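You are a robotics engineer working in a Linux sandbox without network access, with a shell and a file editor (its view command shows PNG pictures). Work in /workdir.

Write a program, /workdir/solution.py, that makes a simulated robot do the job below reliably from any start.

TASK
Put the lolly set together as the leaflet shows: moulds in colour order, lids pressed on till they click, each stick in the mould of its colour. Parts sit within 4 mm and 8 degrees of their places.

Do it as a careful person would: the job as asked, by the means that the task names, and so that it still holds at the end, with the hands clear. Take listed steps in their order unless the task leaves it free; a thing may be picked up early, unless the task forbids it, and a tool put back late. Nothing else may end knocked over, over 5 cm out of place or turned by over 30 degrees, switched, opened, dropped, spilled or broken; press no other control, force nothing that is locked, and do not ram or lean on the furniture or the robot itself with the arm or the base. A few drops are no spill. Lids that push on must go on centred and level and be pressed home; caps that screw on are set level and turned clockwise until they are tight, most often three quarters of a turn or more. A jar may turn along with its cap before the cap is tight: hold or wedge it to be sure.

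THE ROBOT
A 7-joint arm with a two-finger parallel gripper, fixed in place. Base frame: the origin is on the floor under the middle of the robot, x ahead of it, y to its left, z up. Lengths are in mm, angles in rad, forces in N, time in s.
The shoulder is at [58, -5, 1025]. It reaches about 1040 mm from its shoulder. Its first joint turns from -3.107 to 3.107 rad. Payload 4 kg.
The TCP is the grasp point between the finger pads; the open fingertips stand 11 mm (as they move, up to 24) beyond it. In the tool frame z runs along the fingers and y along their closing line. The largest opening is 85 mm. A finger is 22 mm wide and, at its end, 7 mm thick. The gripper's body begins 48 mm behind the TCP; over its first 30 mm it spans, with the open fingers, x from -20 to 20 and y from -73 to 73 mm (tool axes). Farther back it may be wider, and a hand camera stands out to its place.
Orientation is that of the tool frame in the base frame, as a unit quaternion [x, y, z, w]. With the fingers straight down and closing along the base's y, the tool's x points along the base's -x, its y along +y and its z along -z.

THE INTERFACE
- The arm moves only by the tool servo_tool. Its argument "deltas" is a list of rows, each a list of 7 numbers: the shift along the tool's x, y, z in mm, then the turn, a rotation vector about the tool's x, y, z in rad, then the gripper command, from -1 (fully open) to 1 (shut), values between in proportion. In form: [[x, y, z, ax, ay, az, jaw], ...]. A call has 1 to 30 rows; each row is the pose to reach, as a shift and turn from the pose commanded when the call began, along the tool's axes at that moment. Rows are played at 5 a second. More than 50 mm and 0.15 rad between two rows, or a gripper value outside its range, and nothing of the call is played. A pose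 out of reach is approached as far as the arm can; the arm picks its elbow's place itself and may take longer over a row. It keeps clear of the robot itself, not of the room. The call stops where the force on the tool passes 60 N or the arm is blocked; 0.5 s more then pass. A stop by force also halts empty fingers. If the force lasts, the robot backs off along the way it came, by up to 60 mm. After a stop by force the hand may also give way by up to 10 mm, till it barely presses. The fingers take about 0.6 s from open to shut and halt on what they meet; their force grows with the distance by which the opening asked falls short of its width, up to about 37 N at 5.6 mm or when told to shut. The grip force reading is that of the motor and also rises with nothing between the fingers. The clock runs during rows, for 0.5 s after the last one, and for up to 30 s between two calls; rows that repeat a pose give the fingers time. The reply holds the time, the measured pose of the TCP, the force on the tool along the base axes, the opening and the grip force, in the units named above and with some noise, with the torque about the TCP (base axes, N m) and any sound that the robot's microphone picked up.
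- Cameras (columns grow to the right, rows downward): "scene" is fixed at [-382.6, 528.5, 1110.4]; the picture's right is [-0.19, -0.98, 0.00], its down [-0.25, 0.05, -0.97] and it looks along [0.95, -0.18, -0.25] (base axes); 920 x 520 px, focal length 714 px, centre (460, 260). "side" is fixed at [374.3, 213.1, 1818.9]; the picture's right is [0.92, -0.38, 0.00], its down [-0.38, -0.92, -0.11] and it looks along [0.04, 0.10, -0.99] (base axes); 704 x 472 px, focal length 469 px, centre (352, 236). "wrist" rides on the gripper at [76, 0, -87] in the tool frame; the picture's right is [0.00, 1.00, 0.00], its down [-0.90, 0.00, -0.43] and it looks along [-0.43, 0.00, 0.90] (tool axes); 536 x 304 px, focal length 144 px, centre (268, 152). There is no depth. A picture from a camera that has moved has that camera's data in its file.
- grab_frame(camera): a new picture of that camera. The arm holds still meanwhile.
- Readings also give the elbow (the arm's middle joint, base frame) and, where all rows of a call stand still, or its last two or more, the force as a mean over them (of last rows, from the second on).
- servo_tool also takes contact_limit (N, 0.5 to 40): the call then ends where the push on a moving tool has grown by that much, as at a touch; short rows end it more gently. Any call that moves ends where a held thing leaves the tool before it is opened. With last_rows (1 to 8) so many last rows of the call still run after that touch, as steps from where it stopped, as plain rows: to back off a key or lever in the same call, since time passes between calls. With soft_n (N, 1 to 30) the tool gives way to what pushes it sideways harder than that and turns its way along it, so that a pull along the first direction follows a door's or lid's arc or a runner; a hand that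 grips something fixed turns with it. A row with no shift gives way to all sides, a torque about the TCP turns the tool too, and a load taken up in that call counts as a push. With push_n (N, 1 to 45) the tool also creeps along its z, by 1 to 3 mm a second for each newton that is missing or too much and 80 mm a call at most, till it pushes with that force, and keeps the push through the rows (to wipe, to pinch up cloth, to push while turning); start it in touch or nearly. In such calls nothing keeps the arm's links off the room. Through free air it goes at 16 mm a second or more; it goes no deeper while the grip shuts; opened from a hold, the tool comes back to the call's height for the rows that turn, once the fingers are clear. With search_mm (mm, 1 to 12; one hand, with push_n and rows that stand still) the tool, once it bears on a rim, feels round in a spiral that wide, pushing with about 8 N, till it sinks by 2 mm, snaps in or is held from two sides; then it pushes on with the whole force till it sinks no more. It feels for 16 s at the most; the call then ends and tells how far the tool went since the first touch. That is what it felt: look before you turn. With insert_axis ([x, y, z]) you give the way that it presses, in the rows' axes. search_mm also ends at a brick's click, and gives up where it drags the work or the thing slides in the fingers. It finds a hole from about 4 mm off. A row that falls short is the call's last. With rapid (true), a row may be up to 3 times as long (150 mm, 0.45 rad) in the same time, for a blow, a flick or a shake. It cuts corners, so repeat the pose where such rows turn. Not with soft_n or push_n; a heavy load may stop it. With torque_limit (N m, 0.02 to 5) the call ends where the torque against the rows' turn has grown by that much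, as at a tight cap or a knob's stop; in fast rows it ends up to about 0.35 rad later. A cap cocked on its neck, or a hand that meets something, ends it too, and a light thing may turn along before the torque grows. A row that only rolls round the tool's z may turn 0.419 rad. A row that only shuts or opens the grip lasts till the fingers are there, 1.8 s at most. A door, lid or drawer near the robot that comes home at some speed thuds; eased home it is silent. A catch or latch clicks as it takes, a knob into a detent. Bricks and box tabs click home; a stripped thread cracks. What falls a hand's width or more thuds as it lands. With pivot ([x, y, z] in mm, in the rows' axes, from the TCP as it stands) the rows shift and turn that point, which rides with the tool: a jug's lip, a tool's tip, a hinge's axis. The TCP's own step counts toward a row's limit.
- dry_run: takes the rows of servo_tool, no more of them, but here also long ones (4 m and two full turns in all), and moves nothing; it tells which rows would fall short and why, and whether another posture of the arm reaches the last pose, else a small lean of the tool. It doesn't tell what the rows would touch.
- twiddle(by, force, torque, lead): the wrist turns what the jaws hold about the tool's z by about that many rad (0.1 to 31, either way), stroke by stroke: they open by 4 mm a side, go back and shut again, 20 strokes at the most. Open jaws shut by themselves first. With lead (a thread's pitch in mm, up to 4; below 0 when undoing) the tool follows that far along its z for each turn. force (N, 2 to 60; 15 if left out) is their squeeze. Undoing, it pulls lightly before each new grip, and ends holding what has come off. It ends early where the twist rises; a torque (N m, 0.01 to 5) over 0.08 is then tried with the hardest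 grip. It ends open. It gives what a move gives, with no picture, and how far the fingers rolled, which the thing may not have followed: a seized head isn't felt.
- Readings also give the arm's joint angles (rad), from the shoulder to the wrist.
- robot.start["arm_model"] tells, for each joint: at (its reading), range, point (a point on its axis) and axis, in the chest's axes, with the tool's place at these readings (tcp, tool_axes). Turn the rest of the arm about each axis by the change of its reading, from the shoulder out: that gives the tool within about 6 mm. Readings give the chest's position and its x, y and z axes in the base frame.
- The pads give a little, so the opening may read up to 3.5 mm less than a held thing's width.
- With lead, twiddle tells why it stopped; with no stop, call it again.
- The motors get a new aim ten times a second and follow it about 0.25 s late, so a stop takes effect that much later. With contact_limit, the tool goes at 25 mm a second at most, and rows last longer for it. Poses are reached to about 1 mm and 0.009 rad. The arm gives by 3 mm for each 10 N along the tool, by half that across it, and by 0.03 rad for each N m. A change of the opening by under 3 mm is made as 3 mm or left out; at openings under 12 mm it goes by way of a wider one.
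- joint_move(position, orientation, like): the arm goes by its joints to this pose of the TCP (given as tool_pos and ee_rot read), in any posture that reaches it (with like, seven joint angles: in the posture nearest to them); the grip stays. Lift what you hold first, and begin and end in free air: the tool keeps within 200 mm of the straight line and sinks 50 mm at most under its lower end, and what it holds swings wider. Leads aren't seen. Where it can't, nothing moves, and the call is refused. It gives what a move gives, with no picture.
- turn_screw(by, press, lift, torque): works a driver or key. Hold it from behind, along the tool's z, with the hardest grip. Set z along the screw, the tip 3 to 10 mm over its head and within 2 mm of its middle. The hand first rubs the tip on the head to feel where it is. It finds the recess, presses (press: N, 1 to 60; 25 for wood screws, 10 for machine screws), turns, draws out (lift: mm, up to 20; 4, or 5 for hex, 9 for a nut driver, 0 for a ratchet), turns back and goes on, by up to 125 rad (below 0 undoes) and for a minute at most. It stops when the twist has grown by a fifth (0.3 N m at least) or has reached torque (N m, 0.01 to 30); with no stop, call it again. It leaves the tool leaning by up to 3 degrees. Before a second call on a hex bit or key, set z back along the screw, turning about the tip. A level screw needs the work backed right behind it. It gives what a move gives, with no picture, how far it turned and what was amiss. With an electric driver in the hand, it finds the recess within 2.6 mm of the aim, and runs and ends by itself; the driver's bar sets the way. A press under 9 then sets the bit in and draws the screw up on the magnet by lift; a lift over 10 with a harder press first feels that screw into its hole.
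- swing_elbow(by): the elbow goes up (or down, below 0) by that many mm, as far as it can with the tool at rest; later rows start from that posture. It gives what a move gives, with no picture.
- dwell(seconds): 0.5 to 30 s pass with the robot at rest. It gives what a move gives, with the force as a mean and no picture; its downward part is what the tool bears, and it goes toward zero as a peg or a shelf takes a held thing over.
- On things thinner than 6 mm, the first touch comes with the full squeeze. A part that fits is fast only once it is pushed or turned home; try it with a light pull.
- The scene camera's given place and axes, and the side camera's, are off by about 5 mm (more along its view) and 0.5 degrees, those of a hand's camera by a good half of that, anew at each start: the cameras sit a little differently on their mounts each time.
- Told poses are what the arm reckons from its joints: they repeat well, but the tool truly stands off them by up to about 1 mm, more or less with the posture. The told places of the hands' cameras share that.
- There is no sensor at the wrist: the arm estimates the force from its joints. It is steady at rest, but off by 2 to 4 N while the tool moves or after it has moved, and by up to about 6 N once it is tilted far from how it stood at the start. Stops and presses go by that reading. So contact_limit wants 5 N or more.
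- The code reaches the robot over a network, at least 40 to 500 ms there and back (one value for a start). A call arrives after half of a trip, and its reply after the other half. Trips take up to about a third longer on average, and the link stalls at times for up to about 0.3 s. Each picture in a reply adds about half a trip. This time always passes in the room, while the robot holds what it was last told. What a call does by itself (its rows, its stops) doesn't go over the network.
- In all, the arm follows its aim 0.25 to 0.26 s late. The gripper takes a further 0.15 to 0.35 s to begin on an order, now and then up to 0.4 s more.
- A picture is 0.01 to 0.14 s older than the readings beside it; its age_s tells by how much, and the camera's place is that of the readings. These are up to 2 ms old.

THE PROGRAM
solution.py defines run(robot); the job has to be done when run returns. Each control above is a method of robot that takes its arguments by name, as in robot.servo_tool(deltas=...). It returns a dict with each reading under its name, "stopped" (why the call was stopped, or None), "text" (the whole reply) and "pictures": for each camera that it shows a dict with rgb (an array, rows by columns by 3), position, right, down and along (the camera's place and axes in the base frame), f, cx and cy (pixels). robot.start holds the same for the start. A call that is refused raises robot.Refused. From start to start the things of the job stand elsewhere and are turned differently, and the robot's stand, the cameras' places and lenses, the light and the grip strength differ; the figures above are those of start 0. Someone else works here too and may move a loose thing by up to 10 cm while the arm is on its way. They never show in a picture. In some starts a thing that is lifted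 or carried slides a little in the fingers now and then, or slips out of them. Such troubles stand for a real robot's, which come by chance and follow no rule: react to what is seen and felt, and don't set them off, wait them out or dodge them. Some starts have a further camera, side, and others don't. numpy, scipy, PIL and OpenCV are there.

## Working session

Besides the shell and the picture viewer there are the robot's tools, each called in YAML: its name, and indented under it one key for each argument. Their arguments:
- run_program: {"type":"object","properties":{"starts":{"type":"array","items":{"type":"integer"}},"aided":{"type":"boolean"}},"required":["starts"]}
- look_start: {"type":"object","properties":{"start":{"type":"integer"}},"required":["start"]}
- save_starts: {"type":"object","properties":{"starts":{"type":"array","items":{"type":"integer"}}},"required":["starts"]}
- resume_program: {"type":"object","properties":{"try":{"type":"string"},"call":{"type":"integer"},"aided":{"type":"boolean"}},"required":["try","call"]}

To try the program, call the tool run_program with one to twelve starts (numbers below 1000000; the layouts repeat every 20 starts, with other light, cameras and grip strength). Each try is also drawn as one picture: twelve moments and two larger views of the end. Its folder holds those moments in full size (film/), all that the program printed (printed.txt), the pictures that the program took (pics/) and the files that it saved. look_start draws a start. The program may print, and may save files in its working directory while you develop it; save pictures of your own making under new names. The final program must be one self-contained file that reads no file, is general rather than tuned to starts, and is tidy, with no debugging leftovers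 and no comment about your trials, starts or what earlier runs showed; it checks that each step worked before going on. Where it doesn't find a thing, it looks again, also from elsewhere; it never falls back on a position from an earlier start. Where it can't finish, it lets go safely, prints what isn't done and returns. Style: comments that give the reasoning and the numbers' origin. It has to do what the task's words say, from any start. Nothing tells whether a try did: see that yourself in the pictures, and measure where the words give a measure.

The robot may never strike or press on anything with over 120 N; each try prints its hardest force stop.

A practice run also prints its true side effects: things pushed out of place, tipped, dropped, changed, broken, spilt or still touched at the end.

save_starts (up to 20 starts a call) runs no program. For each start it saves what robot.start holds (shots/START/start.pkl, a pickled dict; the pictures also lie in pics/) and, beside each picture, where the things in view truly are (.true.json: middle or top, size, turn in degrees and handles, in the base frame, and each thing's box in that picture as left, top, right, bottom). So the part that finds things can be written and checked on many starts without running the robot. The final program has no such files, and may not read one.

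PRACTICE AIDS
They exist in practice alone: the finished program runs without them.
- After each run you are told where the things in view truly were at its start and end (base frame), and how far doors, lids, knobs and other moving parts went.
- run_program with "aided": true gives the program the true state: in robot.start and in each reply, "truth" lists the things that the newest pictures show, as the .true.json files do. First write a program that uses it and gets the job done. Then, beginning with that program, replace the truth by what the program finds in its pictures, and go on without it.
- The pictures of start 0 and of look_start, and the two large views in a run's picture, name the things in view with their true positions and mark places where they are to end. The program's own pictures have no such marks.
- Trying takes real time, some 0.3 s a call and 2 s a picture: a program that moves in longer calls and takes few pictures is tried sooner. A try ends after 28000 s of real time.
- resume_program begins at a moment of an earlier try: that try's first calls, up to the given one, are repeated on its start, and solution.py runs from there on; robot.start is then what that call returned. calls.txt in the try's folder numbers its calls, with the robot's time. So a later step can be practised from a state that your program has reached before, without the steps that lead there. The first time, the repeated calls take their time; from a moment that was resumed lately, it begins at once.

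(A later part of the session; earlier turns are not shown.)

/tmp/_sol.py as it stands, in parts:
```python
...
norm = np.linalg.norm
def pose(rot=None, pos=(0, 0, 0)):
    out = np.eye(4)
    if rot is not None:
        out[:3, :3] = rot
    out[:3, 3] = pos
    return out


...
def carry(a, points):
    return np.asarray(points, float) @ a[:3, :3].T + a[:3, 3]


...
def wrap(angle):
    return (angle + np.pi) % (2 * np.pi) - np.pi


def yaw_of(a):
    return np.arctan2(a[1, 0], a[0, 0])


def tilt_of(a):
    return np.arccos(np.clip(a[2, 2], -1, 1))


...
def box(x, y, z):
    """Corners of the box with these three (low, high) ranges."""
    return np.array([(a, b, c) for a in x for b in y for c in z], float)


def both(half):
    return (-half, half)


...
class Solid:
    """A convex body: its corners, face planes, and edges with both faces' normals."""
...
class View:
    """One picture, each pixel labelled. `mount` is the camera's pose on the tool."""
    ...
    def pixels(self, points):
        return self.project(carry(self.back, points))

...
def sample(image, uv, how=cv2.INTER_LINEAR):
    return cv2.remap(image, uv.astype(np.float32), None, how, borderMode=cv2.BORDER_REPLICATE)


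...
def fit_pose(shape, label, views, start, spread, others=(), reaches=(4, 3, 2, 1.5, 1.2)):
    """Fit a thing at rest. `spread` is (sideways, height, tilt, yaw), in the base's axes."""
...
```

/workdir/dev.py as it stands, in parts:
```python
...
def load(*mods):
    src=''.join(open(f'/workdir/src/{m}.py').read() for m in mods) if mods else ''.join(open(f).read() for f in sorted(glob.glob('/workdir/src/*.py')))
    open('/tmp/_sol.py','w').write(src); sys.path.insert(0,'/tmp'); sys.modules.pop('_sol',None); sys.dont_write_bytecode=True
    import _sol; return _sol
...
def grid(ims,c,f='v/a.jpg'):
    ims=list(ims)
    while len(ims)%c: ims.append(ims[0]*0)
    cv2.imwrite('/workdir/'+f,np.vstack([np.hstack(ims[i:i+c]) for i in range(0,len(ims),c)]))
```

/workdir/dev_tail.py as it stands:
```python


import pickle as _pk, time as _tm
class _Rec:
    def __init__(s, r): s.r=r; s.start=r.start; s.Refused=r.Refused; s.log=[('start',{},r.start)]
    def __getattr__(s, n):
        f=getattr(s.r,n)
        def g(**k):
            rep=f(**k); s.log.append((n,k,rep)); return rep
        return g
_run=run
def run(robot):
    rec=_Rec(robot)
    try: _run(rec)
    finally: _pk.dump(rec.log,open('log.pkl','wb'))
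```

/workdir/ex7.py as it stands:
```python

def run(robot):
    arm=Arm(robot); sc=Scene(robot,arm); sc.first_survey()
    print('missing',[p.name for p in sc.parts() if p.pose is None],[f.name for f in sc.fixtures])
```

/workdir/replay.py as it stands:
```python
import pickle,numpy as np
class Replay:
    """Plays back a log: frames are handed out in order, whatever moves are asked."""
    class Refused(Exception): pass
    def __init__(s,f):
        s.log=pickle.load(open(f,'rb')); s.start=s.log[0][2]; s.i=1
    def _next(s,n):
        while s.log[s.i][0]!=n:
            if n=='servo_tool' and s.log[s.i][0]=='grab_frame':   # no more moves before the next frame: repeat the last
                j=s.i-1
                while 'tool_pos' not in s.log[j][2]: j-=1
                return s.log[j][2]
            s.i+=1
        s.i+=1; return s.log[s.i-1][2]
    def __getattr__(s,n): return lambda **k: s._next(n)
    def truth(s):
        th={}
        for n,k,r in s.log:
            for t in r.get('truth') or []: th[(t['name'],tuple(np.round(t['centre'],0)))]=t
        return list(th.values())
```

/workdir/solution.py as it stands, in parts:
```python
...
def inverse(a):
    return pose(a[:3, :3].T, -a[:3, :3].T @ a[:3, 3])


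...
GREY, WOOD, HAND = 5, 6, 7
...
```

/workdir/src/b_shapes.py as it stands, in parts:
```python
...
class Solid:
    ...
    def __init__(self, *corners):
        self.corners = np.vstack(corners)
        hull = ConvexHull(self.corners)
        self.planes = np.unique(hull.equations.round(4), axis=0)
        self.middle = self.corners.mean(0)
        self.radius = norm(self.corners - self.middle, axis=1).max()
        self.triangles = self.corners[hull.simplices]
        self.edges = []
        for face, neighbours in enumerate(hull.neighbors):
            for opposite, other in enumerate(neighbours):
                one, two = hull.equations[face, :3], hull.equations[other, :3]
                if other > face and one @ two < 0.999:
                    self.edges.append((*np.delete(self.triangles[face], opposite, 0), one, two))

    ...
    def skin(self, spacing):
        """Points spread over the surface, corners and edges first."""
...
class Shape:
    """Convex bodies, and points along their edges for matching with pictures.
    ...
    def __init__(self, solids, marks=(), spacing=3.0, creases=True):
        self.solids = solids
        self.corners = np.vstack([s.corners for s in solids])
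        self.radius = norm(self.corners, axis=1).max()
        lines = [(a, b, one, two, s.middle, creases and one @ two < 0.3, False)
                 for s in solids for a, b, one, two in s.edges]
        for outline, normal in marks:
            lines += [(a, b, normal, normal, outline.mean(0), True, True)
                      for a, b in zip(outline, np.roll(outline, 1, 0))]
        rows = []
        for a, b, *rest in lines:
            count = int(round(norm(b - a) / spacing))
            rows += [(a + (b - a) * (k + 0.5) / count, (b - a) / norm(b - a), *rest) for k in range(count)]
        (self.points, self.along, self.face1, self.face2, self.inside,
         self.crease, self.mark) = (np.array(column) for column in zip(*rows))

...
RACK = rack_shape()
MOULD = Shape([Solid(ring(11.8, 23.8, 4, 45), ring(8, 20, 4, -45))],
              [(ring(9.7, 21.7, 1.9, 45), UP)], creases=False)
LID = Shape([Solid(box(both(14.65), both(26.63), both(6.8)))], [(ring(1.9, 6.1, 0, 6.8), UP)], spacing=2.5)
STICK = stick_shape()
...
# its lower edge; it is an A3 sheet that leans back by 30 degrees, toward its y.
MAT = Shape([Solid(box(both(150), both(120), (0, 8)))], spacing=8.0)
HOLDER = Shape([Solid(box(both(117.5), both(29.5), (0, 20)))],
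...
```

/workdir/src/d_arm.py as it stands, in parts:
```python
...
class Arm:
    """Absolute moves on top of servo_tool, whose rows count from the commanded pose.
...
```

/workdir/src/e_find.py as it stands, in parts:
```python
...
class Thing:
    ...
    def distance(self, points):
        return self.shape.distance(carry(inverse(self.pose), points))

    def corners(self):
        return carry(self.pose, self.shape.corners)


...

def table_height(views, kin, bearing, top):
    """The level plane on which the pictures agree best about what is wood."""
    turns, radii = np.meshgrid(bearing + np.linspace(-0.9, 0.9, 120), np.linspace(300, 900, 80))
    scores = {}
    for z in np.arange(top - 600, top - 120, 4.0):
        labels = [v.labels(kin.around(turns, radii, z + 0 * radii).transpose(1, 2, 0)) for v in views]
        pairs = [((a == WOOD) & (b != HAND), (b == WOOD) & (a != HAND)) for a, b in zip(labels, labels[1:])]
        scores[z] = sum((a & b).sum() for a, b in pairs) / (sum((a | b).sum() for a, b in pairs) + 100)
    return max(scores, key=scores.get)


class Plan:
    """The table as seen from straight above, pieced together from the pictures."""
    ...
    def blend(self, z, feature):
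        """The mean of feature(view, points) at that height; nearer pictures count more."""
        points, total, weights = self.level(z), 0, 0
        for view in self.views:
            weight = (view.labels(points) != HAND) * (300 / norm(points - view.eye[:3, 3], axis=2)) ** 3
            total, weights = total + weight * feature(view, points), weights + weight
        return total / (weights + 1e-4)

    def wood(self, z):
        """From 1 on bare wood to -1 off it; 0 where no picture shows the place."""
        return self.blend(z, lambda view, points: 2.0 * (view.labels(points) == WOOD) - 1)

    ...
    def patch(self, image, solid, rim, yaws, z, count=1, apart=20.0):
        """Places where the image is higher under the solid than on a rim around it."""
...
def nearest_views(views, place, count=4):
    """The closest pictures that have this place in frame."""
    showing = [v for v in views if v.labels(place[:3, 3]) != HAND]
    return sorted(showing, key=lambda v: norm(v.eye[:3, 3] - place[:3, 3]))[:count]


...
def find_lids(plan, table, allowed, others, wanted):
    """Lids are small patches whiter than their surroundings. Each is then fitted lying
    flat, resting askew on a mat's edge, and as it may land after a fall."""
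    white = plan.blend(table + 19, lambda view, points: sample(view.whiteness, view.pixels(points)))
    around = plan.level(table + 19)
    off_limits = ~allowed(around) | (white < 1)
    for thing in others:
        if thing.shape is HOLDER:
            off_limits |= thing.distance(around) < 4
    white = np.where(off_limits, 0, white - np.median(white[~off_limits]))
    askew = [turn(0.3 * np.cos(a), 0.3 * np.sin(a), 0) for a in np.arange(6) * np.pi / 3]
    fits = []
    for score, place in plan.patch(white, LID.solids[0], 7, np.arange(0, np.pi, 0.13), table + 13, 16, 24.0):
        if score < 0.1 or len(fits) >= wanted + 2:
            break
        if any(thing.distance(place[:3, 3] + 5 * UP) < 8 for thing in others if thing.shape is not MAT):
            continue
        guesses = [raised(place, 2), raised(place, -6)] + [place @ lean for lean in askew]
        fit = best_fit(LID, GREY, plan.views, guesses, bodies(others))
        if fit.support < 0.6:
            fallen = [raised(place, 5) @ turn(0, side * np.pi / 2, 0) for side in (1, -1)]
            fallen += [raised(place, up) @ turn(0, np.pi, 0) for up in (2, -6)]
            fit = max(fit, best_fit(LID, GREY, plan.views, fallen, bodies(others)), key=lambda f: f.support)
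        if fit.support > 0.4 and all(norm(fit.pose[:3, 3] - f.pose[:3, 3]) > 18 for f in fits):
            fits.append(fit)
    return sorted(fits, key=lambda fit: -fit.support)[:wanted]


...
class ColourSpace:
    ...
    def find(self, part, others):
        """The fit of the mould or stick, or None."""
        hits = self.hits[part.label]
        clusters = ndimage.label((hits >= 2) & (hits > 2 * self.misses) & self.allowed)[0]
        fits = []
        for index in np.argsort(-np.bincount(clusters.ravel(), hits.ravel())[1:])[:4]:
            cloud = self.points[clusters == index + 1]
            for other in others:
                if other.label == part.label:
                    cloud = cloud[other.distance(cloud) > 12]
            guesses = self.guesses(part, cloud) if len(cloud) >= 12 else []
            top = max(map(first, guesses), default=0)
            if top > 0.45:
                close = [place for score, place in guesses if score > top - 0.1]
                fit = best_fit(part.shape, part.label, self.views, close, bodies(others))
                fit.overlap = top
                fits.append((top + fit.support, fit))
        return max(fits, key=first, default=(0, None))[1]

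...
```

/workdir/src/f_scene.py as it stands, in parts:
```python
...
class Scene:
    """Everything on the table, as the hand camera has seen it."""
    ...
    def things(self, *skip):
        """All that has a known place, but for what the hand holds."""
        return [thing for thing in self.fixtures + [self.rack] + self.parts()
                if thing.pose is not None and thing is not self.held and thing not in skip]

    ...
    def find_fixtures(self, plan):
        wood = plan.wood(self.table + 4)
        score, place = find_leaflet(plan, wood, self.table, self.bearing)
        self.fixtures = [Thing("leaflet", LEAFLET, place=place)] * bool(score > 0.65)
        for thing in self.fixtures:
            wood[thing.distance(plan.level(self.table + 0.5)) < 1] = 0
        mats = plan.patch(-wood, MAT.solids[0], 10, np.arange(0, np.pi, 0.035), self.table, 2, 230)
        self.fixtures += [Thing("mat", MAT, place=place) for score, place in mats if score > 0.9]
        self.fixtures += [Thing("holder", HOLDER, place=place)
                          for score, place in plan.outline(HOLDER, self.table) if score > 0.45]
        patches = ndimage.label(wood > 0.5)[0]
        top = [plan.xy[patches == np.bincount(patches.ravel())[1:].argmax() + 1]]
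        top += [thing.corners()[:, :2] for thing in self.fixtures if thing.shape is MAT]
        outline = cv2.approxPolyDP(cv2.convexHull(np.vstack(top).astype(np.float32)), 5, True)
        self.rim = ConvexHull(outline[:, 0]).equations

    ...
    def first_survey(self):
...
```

```bash
cd /workdir; cat > t_survey.py <<'EOF'
import sys,time,numpy as np,dev,pickle
from replay import Replay
S=dev.load()
def ev(f):
    R=Replay(f); t0=time.process_time()
    arm=S.Arm(R); sc=S.Scene(R,arm); sc.first_survey()
    T=R.truth(); out=[f'{f} cpu {time.process_time()-t0:.0f}s table {sc.table:.1f}']
    tr=[t for t in T if 'rack' in t['name']][0]
    off=sc.rack.pose[:3,3]-tr['centre']
    out.append(f" rack off {off} yaw {np.degrees(S.wrap(S.yaw_of(sc.rack.pose)-np.radians(tr['yaw']))):.1f}")
    for group,key in ((sc.moulds,'mould'),(sc.sticks,'stick'),(sc.lids,'lid')):
        s=' '+key
        for p in group:
            if p.pose is None: s+=' MISSING'; continue
            c=[t for t in T if key in t['name'] and (key=='lid' or p.name.split()[0] in t['name'])]
            t=min(c,key=lambda t:np.linalg.norm(p.pose[:3,3]-t['centre']))
            d=p.pose[:3,3]-t['centre']-off
            dy=np.degrees(S.wrap(2*(S.yaw_of(p.pose)-np.radians(t['yaw'])))/2)
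            s+=f" [{d[0]:.1f} {d[1]:.1f} {d[2]:.1f}|{dy:.0f} t{np.degrees(S.tilt_of(p.pose)):.0f}/{t['tilt']}]"
        out.append(s)
    out.append(' '+' '.join(f"{t.name}({t.pose[0,3]:.0f},{t.pose[1,3]:.0f},{np.degrees(S.yaw_of(t.pose)):.0f})" for t in sc.fixtures))
    return '\n'.join(out)
if __name__=='__main__':
    from multiprocessing import Pool
    for o in Pool(2).imap(ev,sys.argv[1:]): print(o,flush=True)
EOF
export OMP_NUM_THREADS=1 OPENBLAS_NUM_THREADS=1; python3 t_survey.py runs/010_start*/log.pkl
```

```text
runs/010_start10/log.pkl cpu 33s table 740.5
 rack off [0.26 0.41 0.47] yaw -0.1
 mould [0.3 0.1 -0.2|-0 t0/0] [-0.2 0.7 -1.3|1 t0/0] [0.4 -0.2 0.3|-49 t87/88] [0.2 0.7 0.2|-0 t0/0] [0.8 1.0 -1.0|-0 t0/0]
 stick [0.6 -0.6 0.1|-1 t0/1] [1.2 -0.1 1.0|1 t0/1] [0.8 -0.1 0.6|-2 t0/1] [1.2 -0.8 1.1|0 t0/1] [1.0 -0.5 0.7|2 t0/1]
 lid [0.5 -0.8 -0.1|0 t0/0] [-0.1 -1.2 -0.2|0 t0/0] [0.3 -0.8 -0.0|-0 t0/0] [0.8 -0.9 1.2|-0 t0/0] [-0.1 -0.4 0.2|-1 t0/0]
 leaflet(591,484,-53) mat(266,564,134) mat(613,64,134) holder(218,531,134) block(678,155,-45)
runs/010_start12/log.pkl cpu 41s table 740.3
 rack off [1.1  0.95 0.35] yaw -0.2
 mould [-0.4 -0.1 -0.4|-0 t0/0] [-0.8 -0.4 -0.9|-0 t0/0] [-0.3 -0.2 0.1|0 t0/0] [-0.6 -0.3 -0.5|1 t0/0] [-0.4 0.3 -0.5|1 t0/0]
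 stick [-0.5 0.1 0.4|1 t0/1] [0.3 0.3 0.5|2 t0/1] [-0.7 0.6 0.1|0 t0/1] [0.6 -0.3 -0.2|-10 t0/1] [-403.6 469.1 -14.4|-42 t6/1]
 lid [-0.3 -0.9 -0.5|-0 t14/14] [0.6 -0.9 -0.2|-1 t0/0] [0.1 -0.1 -0.3|-1 t0/0] [-8.8 249.4 2.6|62 t11/14] [-0.1 -0.6 0.6|0 t0/0]
 leaflet(549,535,-42) mat(181,650,134) mat(516,162,134) holder(146,602,134) block(610,226,-47)
runs/010_start16/log.pkl cpu 28s table 740.4
 rack off [0.02 0.93 0.41] yaw 0.6
 mould [-0.8 -0.5 -0.0|-0 t0/0] [-0.5 -0.8 -0.1|-0 t0/0] [-0.8 -0.0 -1.2|16 t87/88] [-0.7 -1.4 -1.0|-0 t0/0] [-0.1 -0.5 0.4|-0 t0/0]
 stick [0.9 -0.8 -0.1|0 t0/1] [0.7 -0.1 0.1|-0 t0/1] [0.1 -0.1 0.3|-0 t0/1] [-559.9 329.0 -14.1|17 t5/1] [0.0 -0.6 0.4|-0 t0/1]
 lid [0.3 -1.2 -0.5|0 t17/17] [0.7 -0.8 -0.1|0 t18/18] [0.4 -0.1 0.4|0 t0/0] [-0.2 -0.8 -0.0|0 t20/20] [0.6 -0.2 0.4|1 t0/0]
 leaflet(629,410,-43) mat(257,445,132) mat(762,65,134) holder(274,450,131) block(748,84,-45)
runs/010_start2/log.pkl cpu 32s table 739.1
 rack off [-1.23 -0.24 -0.86] yaw -0.4
 mould [0.2 0.2 -0.0|1 t0/0] [0.6 0.4 -0.1|0 t0/0] [0.7 0.7 -0.4|0 t0/0] [0.0 0.4 -0.3|0 t0/0] [1.3 0.3 0.3|-1 t0/0]
 stick [0.2 1.1 0.2|-0 t0/1] [0.8 0.5 0.5|0 t0/1] [0.4 0.1 1.3|-1 t0/1] [0.4 0.5 0.6|-0 t0/1] [-0.1 0.7 0.3|2 t0/1]
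 lid [0.7 0.5 0.8|-0 t0/0] [1.0 0.6 0.5|0 t0/0] [0.2 0.6 0.6|0 t0/0] [0.3 1.1 0.8|0 t0/0] [0.4 1.1 0.8|0 t0/0]
 leaflet(582,478,-45) mat(249,578,134) mat(609,70,136) holder(217,530,134) block(676,159,133)
runs/010_start5/log.pkl cpu 32s table 740.1
 rack off [ 0.02 -0.07  0.07] yaw -0.4
 mould [0.5 0.6 0.2|0 t0/0] [0.0 0.4 -0.3|-1 t0/0] [-0.6 0.6 0.0|0 t0/0] [0.5 0.2 -0.0|1 t0/0] [-0.7 1.2 0.4|0 t0/0]
 stick [0.0 0.1 1.0|-1 t0/1] [0.5 0.4 0.1|1 t0/1] [-0.5 0.5 1.2|-1 t0/1] [0.7 -0.0 0.8|-0 t0/1] [-629.0 399.4 -12.5|16 t0/1]
 lid [-0.3 0.1 1.2|-0 t0/0] [-0.1 0.0 0.4|-0 t12/12] [0.2 0.4 0.6|-0 t0/0] [0.4 -0.0 0.6|0 t0/0] [0.2 0.6 0.0|0 t0/0]
 leaflet(627,509,-43) mat(610,147,134) mat(245,644,136) holder(200,604,139) block(686,237,133)
runs/010_start7/log.pkl cpu 37s table 740.0
 rack off [-0.46  0.04  0.03] yaw 0.2
 mould [0.4 -0.3 -0.9|-0 t0/0] [0.5 0.0 -0.4|-0 t0/0] [0.5 0.6 0.2|15 t87/88] [-0.1 0.2 -0.6|-0 t0/0] [-0.1 -0.4 -0.1|1 t0/0]
 stick [-382.7 443.5 -13.9|14 t8/1] [-0.5 1.0 0.5|1 t0/1] [-0.1 0.1 0.8|-0 t0/1] [0.4 0.1 0.6|1 t0/1] [-0.6 0.8 0.6|4 t0/1]
 lid [0.5 0.2 1.2|1 t0/0] [0.4 0.3 1.1|0 t0/0] [-0.2 -0.5 0.9|-1 t0/0] [0.3 0.2 0.4|0 t0/0] [-0.2 0.0 0.8|-0 t0/0]
 leaflet(605,453,-44) mat(580,101,136) mat(162,561,134) holder(182,563,134) block(651,196,-42)
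runs/010_start8/log.pkl cpu 35s table 740.0
 rack off [ 0.02  1.18 -0.01] yaw -0.1
 mould [-0.4 -0.6 0.9|-0 t0/0] [-0.9 -0.2 -0.4|-0 t0/0] [-1.2 -0.5 -0.1|0 t0/0] [-1.1 -1.0 0.1|1 t0/0] [-0.7 0.3 0.2|1 t0/0]
 stick [0.7 -0.5 1.0|-1 t0/1] [0.3 0.0 0.2|0 t0/1] [0.1 0.5 1.1|-0 t0/1] [0.4 -0.1 0.7|-0 t0/1] [0.7 -1.4 1.6|-4 t0/1]
 lid [0.9 -0.2 0.4|0 t0/0] [0.4 -0.6 -0.1|-0 t0/0] [0.6 -0.5 0.3|1 t0/0] [0.5 -0.3 0.8|-0 t0/0] [-0.2 0.5 0.8|-0 t0/0]
 leaflet(627,404,-44) mat(322,506,136) mat(762,66,134) holder(287,459,134) block(749,84,135)
runs/010_start9/log.pkl cpu 25s table 739.7
 rack off [ 0.21  0.08 -0.3 ] yaw 0.3
 mould [0.2 0.5 0.4|1 t0/0] [-0.6 0.4 -0.0|1 t0/0] [-0.5 -0.0 -0.3|-0 t0/0] [0.0 -0.1 0.4|-0 t0/0] [-1.4 0.3 0.4|-0 t0/0]
 stick [-0.4 0.1 0.1|1 t0/1] [0.5 0.1 -0.1|0 t0/1] [0.2 0.1 -0.0|1 t0/1] [0.8 -0.7 0.5|1 t0/1] [-0.5 0.6 0.3|1 t0/1]
 lid [0.5 -0.7 -0.1|0 t0/0] [-0.1 -0.1 0.2|-1 t12/13] [-0.7 -0.5 0.3|0 t0/0] [-0.2 0.1 0.3|-1 t0/0] [-0.3 -0.2 0.0|0 t0/0]
 leaflet(710,373,-51) mat(358,468,134) mat(718,-40,136) holder(323,423,134) block(784,52,135)
```

```bash
cd /workdir; cat > t_s2.py <<'EOF'
import sys,time,numpy as np,dev,pickle,cv2
from replay import Replay
S=dev.load()
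_i=S.View.__init__
def init(self,picture,*a): _i(self,picture,*a); self.raw=picture['rgb']
S.View.__init__=init
def survey(f):
    R=Replay(f); arm=S.Arm(R); sc=S.Scene(R,arm)
    keep={}
    o=sc.find_parts
    def fp(plan): keep['plan']=plan; return o(plan)
    sc.find_parts=fp
    sc.first_survey(); return R,sc,keep['plan']
def ortho(sc,plan,z=8):
    im=np.dstack([plan.blend(sc.table+z,lambda v,p:S.sample(v.raw[:,:,c].copy(),v.pixels(p)).astype(float)) for c in (2,1,0)]).clip(0,255).astype(np.uint8)
    k=2; im=cv2.resize(im,None,fx=k,fy=k)
    for t in sc.things():
        for s in t.shape.solids:
            p=(S.carry(t.pose,s.corners)[:,:2]-plan.xy[0,0])/plan.STEP*k
            cv2.polylines(im,[cv2.convexHull(p[:,::-1].astype(np.int32))],True,(255,0,255),1)
    return im[::-1,::-1]
if __name__=='__main__':
    from multiprocessing import Pool
    def one(f):
        R,sc,plan=survey(f); return cv2.resize(ortho(sc,plan),(900,800))
    dev.grid(Pool(2).map(one,sys.argv[1:]),2)
EOF
export OMP_NUM_THREADS=1 OPENBLAS_NUM_THREADS=1; python3 t_s2.py runs/010_start12/log.pkl runs/010_start16/log.pkl
```

```text
(no output)
```

View /workdir/v/a.jpg

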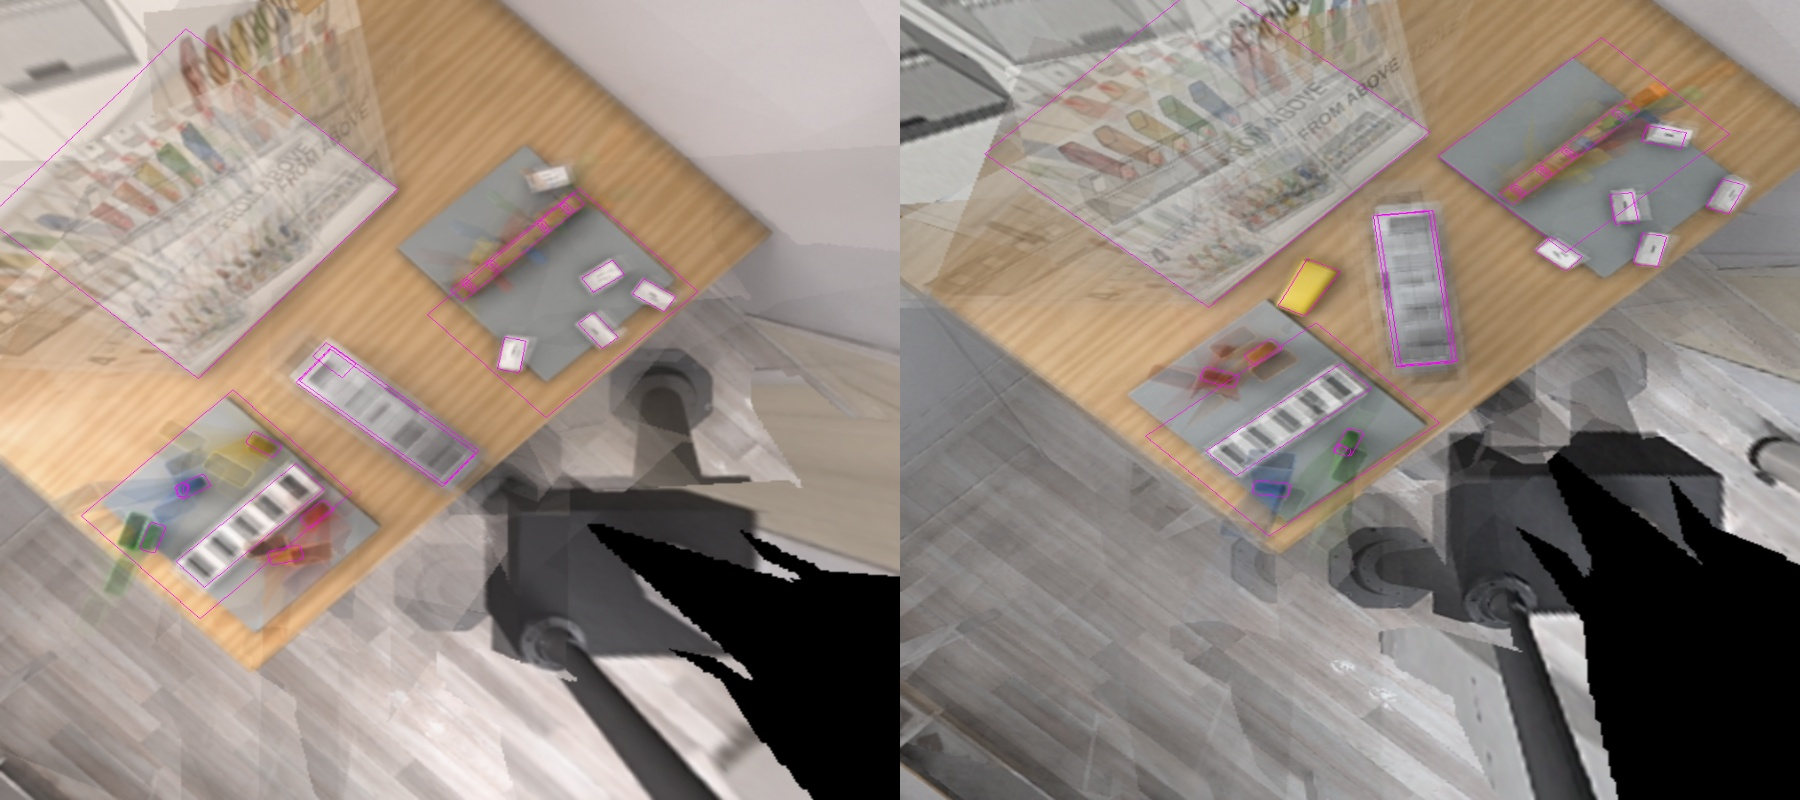

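```bash
cd /workdir; cat > t_s3.py <<'EOF'
import sys,numpy as np,cv2
from t_s2 import *
def one(f):
    R,sc,plan=survey(f); wood=plan.wood(sc.table+4); out=f
    for m in [t for t in sc.fixtures if t.name=='mat']:
        best=[]
        for hx in range(144,170,3):
            for hy in range(114,140,3):
                s=S.Solid(S.box(S.both(hx),S.both(hy),(0,8)))
                c=np.argmin(np.linalg.norm(plan.xy-m.pose[:2,3],axis=2)); i,j=np.unravel_index(c,wood.shape)
                w=np.s_[max(i-110,0):i+110,max(j-110,0):j+110]
                p=S.Plan.__new__(S.Plan); p.xy=plan.xy[w]
                r=p.patch(-wood[w],s,6,np.radians([43,44,45,46]),sc.table)[0]
                best.append((round(r[0],2),hx,hy,round(np.degrees(S.yaw_of(r[1]))),r[1][:2,3].round()))
        out+=' '+str(max(best,key=lambda b:b[0]))
    return out
from multiprocessing import Pool
for o in Pool(2).imap(one,sys.argv[1:]): print(o)
EOF
export OMP_NUM_THREADS=1 OPENBLAS_NUM_THREADS=1; python3 t_s3.py runs/010_start{12,16,2,5}/log.pkl
```

```text
runs/010_start12/log.pkl (np.float64(1.67), 159, 129, 45, array([161., 620.])) (np.float64(1.47), 168, 129, 43, array([574., 190.]))
runs/010_start16/log.pkl (np.float64(1.72), 159, 129, 43, array([287., 467.])) (np.float64(1.42), 168, 129, 45, array([714.,  45.]))
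runs/010_start2/log.pkl (np.float64(1.73), 156, 129, 45, array([229., 545.])) (np.float64(1.57), 159, 129, 43, array([647., 128.]))
runs/010_start5/log.pkl (np.float64(1.52), 159, 129, 43, array([657., 207.])) (np.float64(1.52), 162, 132, 46, array([212., 619.]))
```

```bash
cd /workdir; sed -i 's/MAT = Shape(\[Solid(box(both(150), both(120), (0, 8)))\], spacing=8.0)/MAT = Shape([Solid(box(both(158), both(128), (0, 8)))], spacing=8.0)/' src/b_shapes.py
cat > t_s3.py <<'EOF'
import sys,numpy as np,cv2
from t_s2 import *
def one(f):
    R,sc,plan=survey(f); out=f
    for m in [t for t in sc.fixtures if t.name=='mat']:
        best=[]
        for hx in np.arange(152,163,1.5):
            for hy in np.arange(122,133,1.5):
                sh=S.Shape([S.Solid(S.box(S.both(hx),S.both(hy),(0,8)))],spacing=8)
                fit=S.fit_pose(sh,S.GREY,S.nearest_views(plan.views,m.pose,6),m.pose,(4,.01,1e-4,.03),(),(3,2,1.2))
                best.append((round(float(fit.support),2),float(hx),float(hy),round(np.degrees(S.yaw_of(fit.pose)),1),(fit.pose-m.pose)[:2,3].round()))
        out+='\n '+str(sorted(best,key=lambda b:-b[0])[:2])
    return out
from multiprocessing import Pool
for o in Pool(2).imap(one,sys.argv[1:]): print(o)
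EOF
export OMP_NUM_THREADS=1 OPENBLAS_NUM_THREADS=1; python3 t_s3.py runs/010_start{12,16,2,5}/log.pkl
```

```text
runs/010_start12/log.pkl
 [(0.66, 153.5, 125.0, np.float64(45.1), array([ 1., -2.])), (0.59, 153.5, 126.5, np.float64(45.0), array([-0., -1.]))]
 [(0.6, 153.5, 123.5, np.float64(43.3), array([0., 1.])), (0.56, 153.5, 125.0, np.float64(43.0), array([0., 1.]))]
runs/010_start16/log.pkl
 [(0.66, 153.5, 123.5, np.float64(43.0), array([ 3., -0.])), (0.64, 155.0, 123.5, np.float64(43.0), array([ 2., -1.]))]
 [(0.64, 153.5, 123.5, np.float64(45.0), array([1., 2.])), (0.61, 153.5, 125.0, np.float64(45.0), array([1., 1.]))]
runs/010_start2/log.pkl
 [(0.63, 153.5, 123.5, np.float64(45.1), array([ 0., -2.])), (0.6, 153.5, 125.0, np.float64(45.0), array([-1., -2.]))]
 [(0.72, 153.5, 123.5, np.float64(42.7), array([-0.,  2.])), (0.66, 152.0, 123.5, np.float64(42.8), array([1., 3.]))]
runs/010_start5/log.pkl
 [(0.61, 153.5, 123.5, np.float64(49.7), array([ 2., -2.])), (0.57, 155.0, 123.5, np.float64(49.9), array([ 3., -1.]))]
 [(0.64, 153.5, 123.5, np.float64(43.1), array([0., 0.])), (0.56, 155.0, 123.5, np.float64(43.1), array([-0., -0.]))]
```

```bash
cd /workdir; python3 - <<'EOF'
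import re
def sub(f,a,b):
    s=open(f).read(); assert s.count(a)==1,(f,a,s.count(a)); open(f,'w').write(s.replace(a,b))
sub('src/b_shapes.py','box(both(158), both(128), (0, 8))','box(both(154), both(124), (0, 8))')
sub('src/b_shapes.py','''        self.triangles = self.corners[hull.simplices]
''','''        self.low, self.high = self.corners.min(0), self.corners.max(0)
        self.triangles = self.corners[hull.simplices]
''')
sub('src/b_shapes.py','''        self.radius = norm(self.corners, axis=1).max()
        lines =''','''        self.radius = norm(self.corners, axis=1).max()
        self.hull = Solid(self.corners)
        self.skin = np.vstack([s.skin(min(1.4 * spacing, 15)) for s in solids])
        lines =''')
sub('src/e_find.py','''def table_height(''','''def intrudes(shape, place, others):
    """Whether a thing at that place would be inside another, so that the find is false.
    Rack, holder and block have holes for their own kind of part."""
    points = carry(place, shape.skin)
    for other in others:
        if shape is LID and other.shape is RACK:
            gaps = RACK.hull.distance(carry(inverse(other.pose), points))
        elif other.shape in (MOULD, STICK) or shape is LID:
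            gaps = other.distance(points)
        else:
            continue
        if (gaps < -2.5).mean() > 0.08:
            return True
    return False


def table_height(''')
sub('src/e_find.py','''        if fit.support > 0.4 and all(norm(fit.pose[:3, 3] - f.pose[:3, 3]) > 18 for f in fits):
''','''        new = all(norm(fit.pose[:3, 3] - known.pose[:3, 3]) > 18 for known in fits)
        if fit.support > 0.4 and new and not intrudes(LID, fit.pose, others):
''')
sub('src/e_find.py','''                fit.overlap = top
                fits.append((top + fit.support, fit))
''','''                if not intrudes(part.shape, fit.pose, others):
                    fits.append((top + fit.support, fit))
''')
sub('src/f_scene.py','''        mats = plan.patch(-wood, MAT.solids[0], 10, np.arange(0, np.pi, 0.035), self.table, 2, 230)
        self.fixtures += [Thing("mat", MAT, place=place) for score, place in mats if score > 0.9]
''','''        for score, place in plan.patch(-wood, MAT.solids[0], 16, np.arange(0, np.pi, 0.035), self.table, 2, 230):
            if score > 0.9:
                fit = fit_pose(MAT, GREY, nearest_views(plan.views, place, 6), place, (4, 0.01, 1e-4, 0.03))
                self.fixtures.append(Thing("mat", MAT, place=fit.pose))
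''')
EOF
export OMP_NUM_THREADS=1 OPENBLAS_NUM_THREADS=1; python3 t_survey.py runs/010_start{5,7,12,16}/log.pkl; cat src/*.py ex7.py dev_tail.py > solution.py
```

```text
runs/010_start5/log.pkl cpu 29s table 740.1
 rack off [ 0.02 -0.07  0.07] yaw -0.4
 mould [0.5 0.6 0.2|0 t0/0] [0.0 0.4 -0.3|-1 t0/0] [-0.6 0.6 0.0|0 t0/0] [0.7 0.1 -0.2|1 t0/0] [-0.8 1.2 0.4|0 t0/0]
 stick [-0.0 0.1 1.1|-1 t0/1] [0.5 0.4 0.1|1 t0/1] [-0.5 0.4 1.2|-1 t0/1] [0.6 0.0 0.7|0 t0/1] [0.3 -0.5 0.7|0 t0/1]
 lid [-0.3 0.1 1.2|-0 t0/0] [0.0 0.0 0.4|0 t12/12] [0.2 0.4 0.6|-0 t0/0] [0.4 -0.0 0.6|0 t0/0] [0.2 0.6 0.0|0 t0/0]
 leaflet(627,509,-43) mat(214,618,50) mat(657,209,43) holder(200,604,139) block(686,236,-47)
runs/010_start7/log.pkl cpu 30s table 740.0
 rack off [-0.46  0.04  0.03] yaw 0.2
 mould [0.3 -0.3 -0.5|-0 t0/0] [0.5 0.0 -0.4|-0 t0/0] [0.5 0.6 0.2|15 t87/88] [-0.1 0.1 -0.7|-0 t0/0] [-0.1 -0.4 -0.1|1 t0/0]
 stick [-0.5 0.0 0.6|3 t0/1] [-0.5 1.1 0.6|1 t0/1] [-0.1 0.1 0.8|-0 t0/1] [0.3 0.0 0.7|1 t0/1] [-0.6 0.8 0.6|4 t0/1]
 lid [0.5 0.2 1.2|1 t0/0] [0.4 0.3 1.1|0 t0/0] [-0.2 -0.5 0.9|-1 t0/0] [0.3 0.3 0.4|0 t0/0] [-0.2 0.0 0.8|-0 t0/0]
 leaflet(605,453,-44) mat(197,579,45) mat(624,166,48) holder(182,563,134) block(651,196,-42)
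runs/010_start12/log.pkl cpu 31s table 740.3
 rack off [1.1  0.95 0.35] yaw -0.2
 mould [-0.5 -0.1 -0.4|-0 t0/0] [-0.6 -0.5 -1.0|0 t0/0] [-0.3 -0.2 0.1|0 t0/0] [-0.6 -0.3 -0.6|0 t0/0] [-0.4 0.3 -0.5|1 t0/0]
 stick [-0.4 0.1 0.5|1 t0/1] [0.4 0.3 0.5|1 t0/1] [-0.7 0.6 0.2|0 t0/1] [0.0 0.4 0.4|3 t0/1] [-0.0 -0.1 0.4|1 t0/1]
 lid [-0.2 -1.0 -0.4|-0 t15/14] [0.6 -0.9 -0.2|-1 t0/0] [0.1 -0.1 -0.3|-1 t0/0] [-0.1 -0.6 0.6|0 t0/0] [0.3 0.3 0.6|-0 t0/0]
 leaflet(549,535,-42) mat(162,615,45) mat(581,198,43) holder(146,602,134) block(610,226,133)
runs/010_start16/log.pkl cpu 29s table 740.4
 rack off [0.02 0.93 0.41] yaw 0.6
 mould [-0.8 -0.6 -0.2|-0 t0/0] [-0.4 -0.8 -0.1|-0 t0/0] [-0.8 -0.0 -1.2|16 t87/88] [-0.7 -1.3 -0.8|-0 t0/0] [-0.1 -0.5 0.4|-0 t0/0]
 stick [0.9 -0.8 -0.1|0 t0/1] [0.6 -0.2 0.2|-0 t0/1] [0.1 -0.0 0.2|-0 t0/1] [0.8 -0.3 -0.0|-0 t0/1] [0.0 -0.6 0.3|-0 t0/1]
 lid [0.3 -1.2 -0.5|0 t17/17] [0.7 -0.8 -0.1|0 t18/18] [0.4 -0.1 0.4|0 t0/0] [-0.2 -0.8 -0.0|0 t20/20] [0.6 -0.2 0.4|1 t0/0]
 leaflet(629,410,-43) mat(290,464,43) mat(720,56,45) holder(274,450,131) block(748,84,-45)
```

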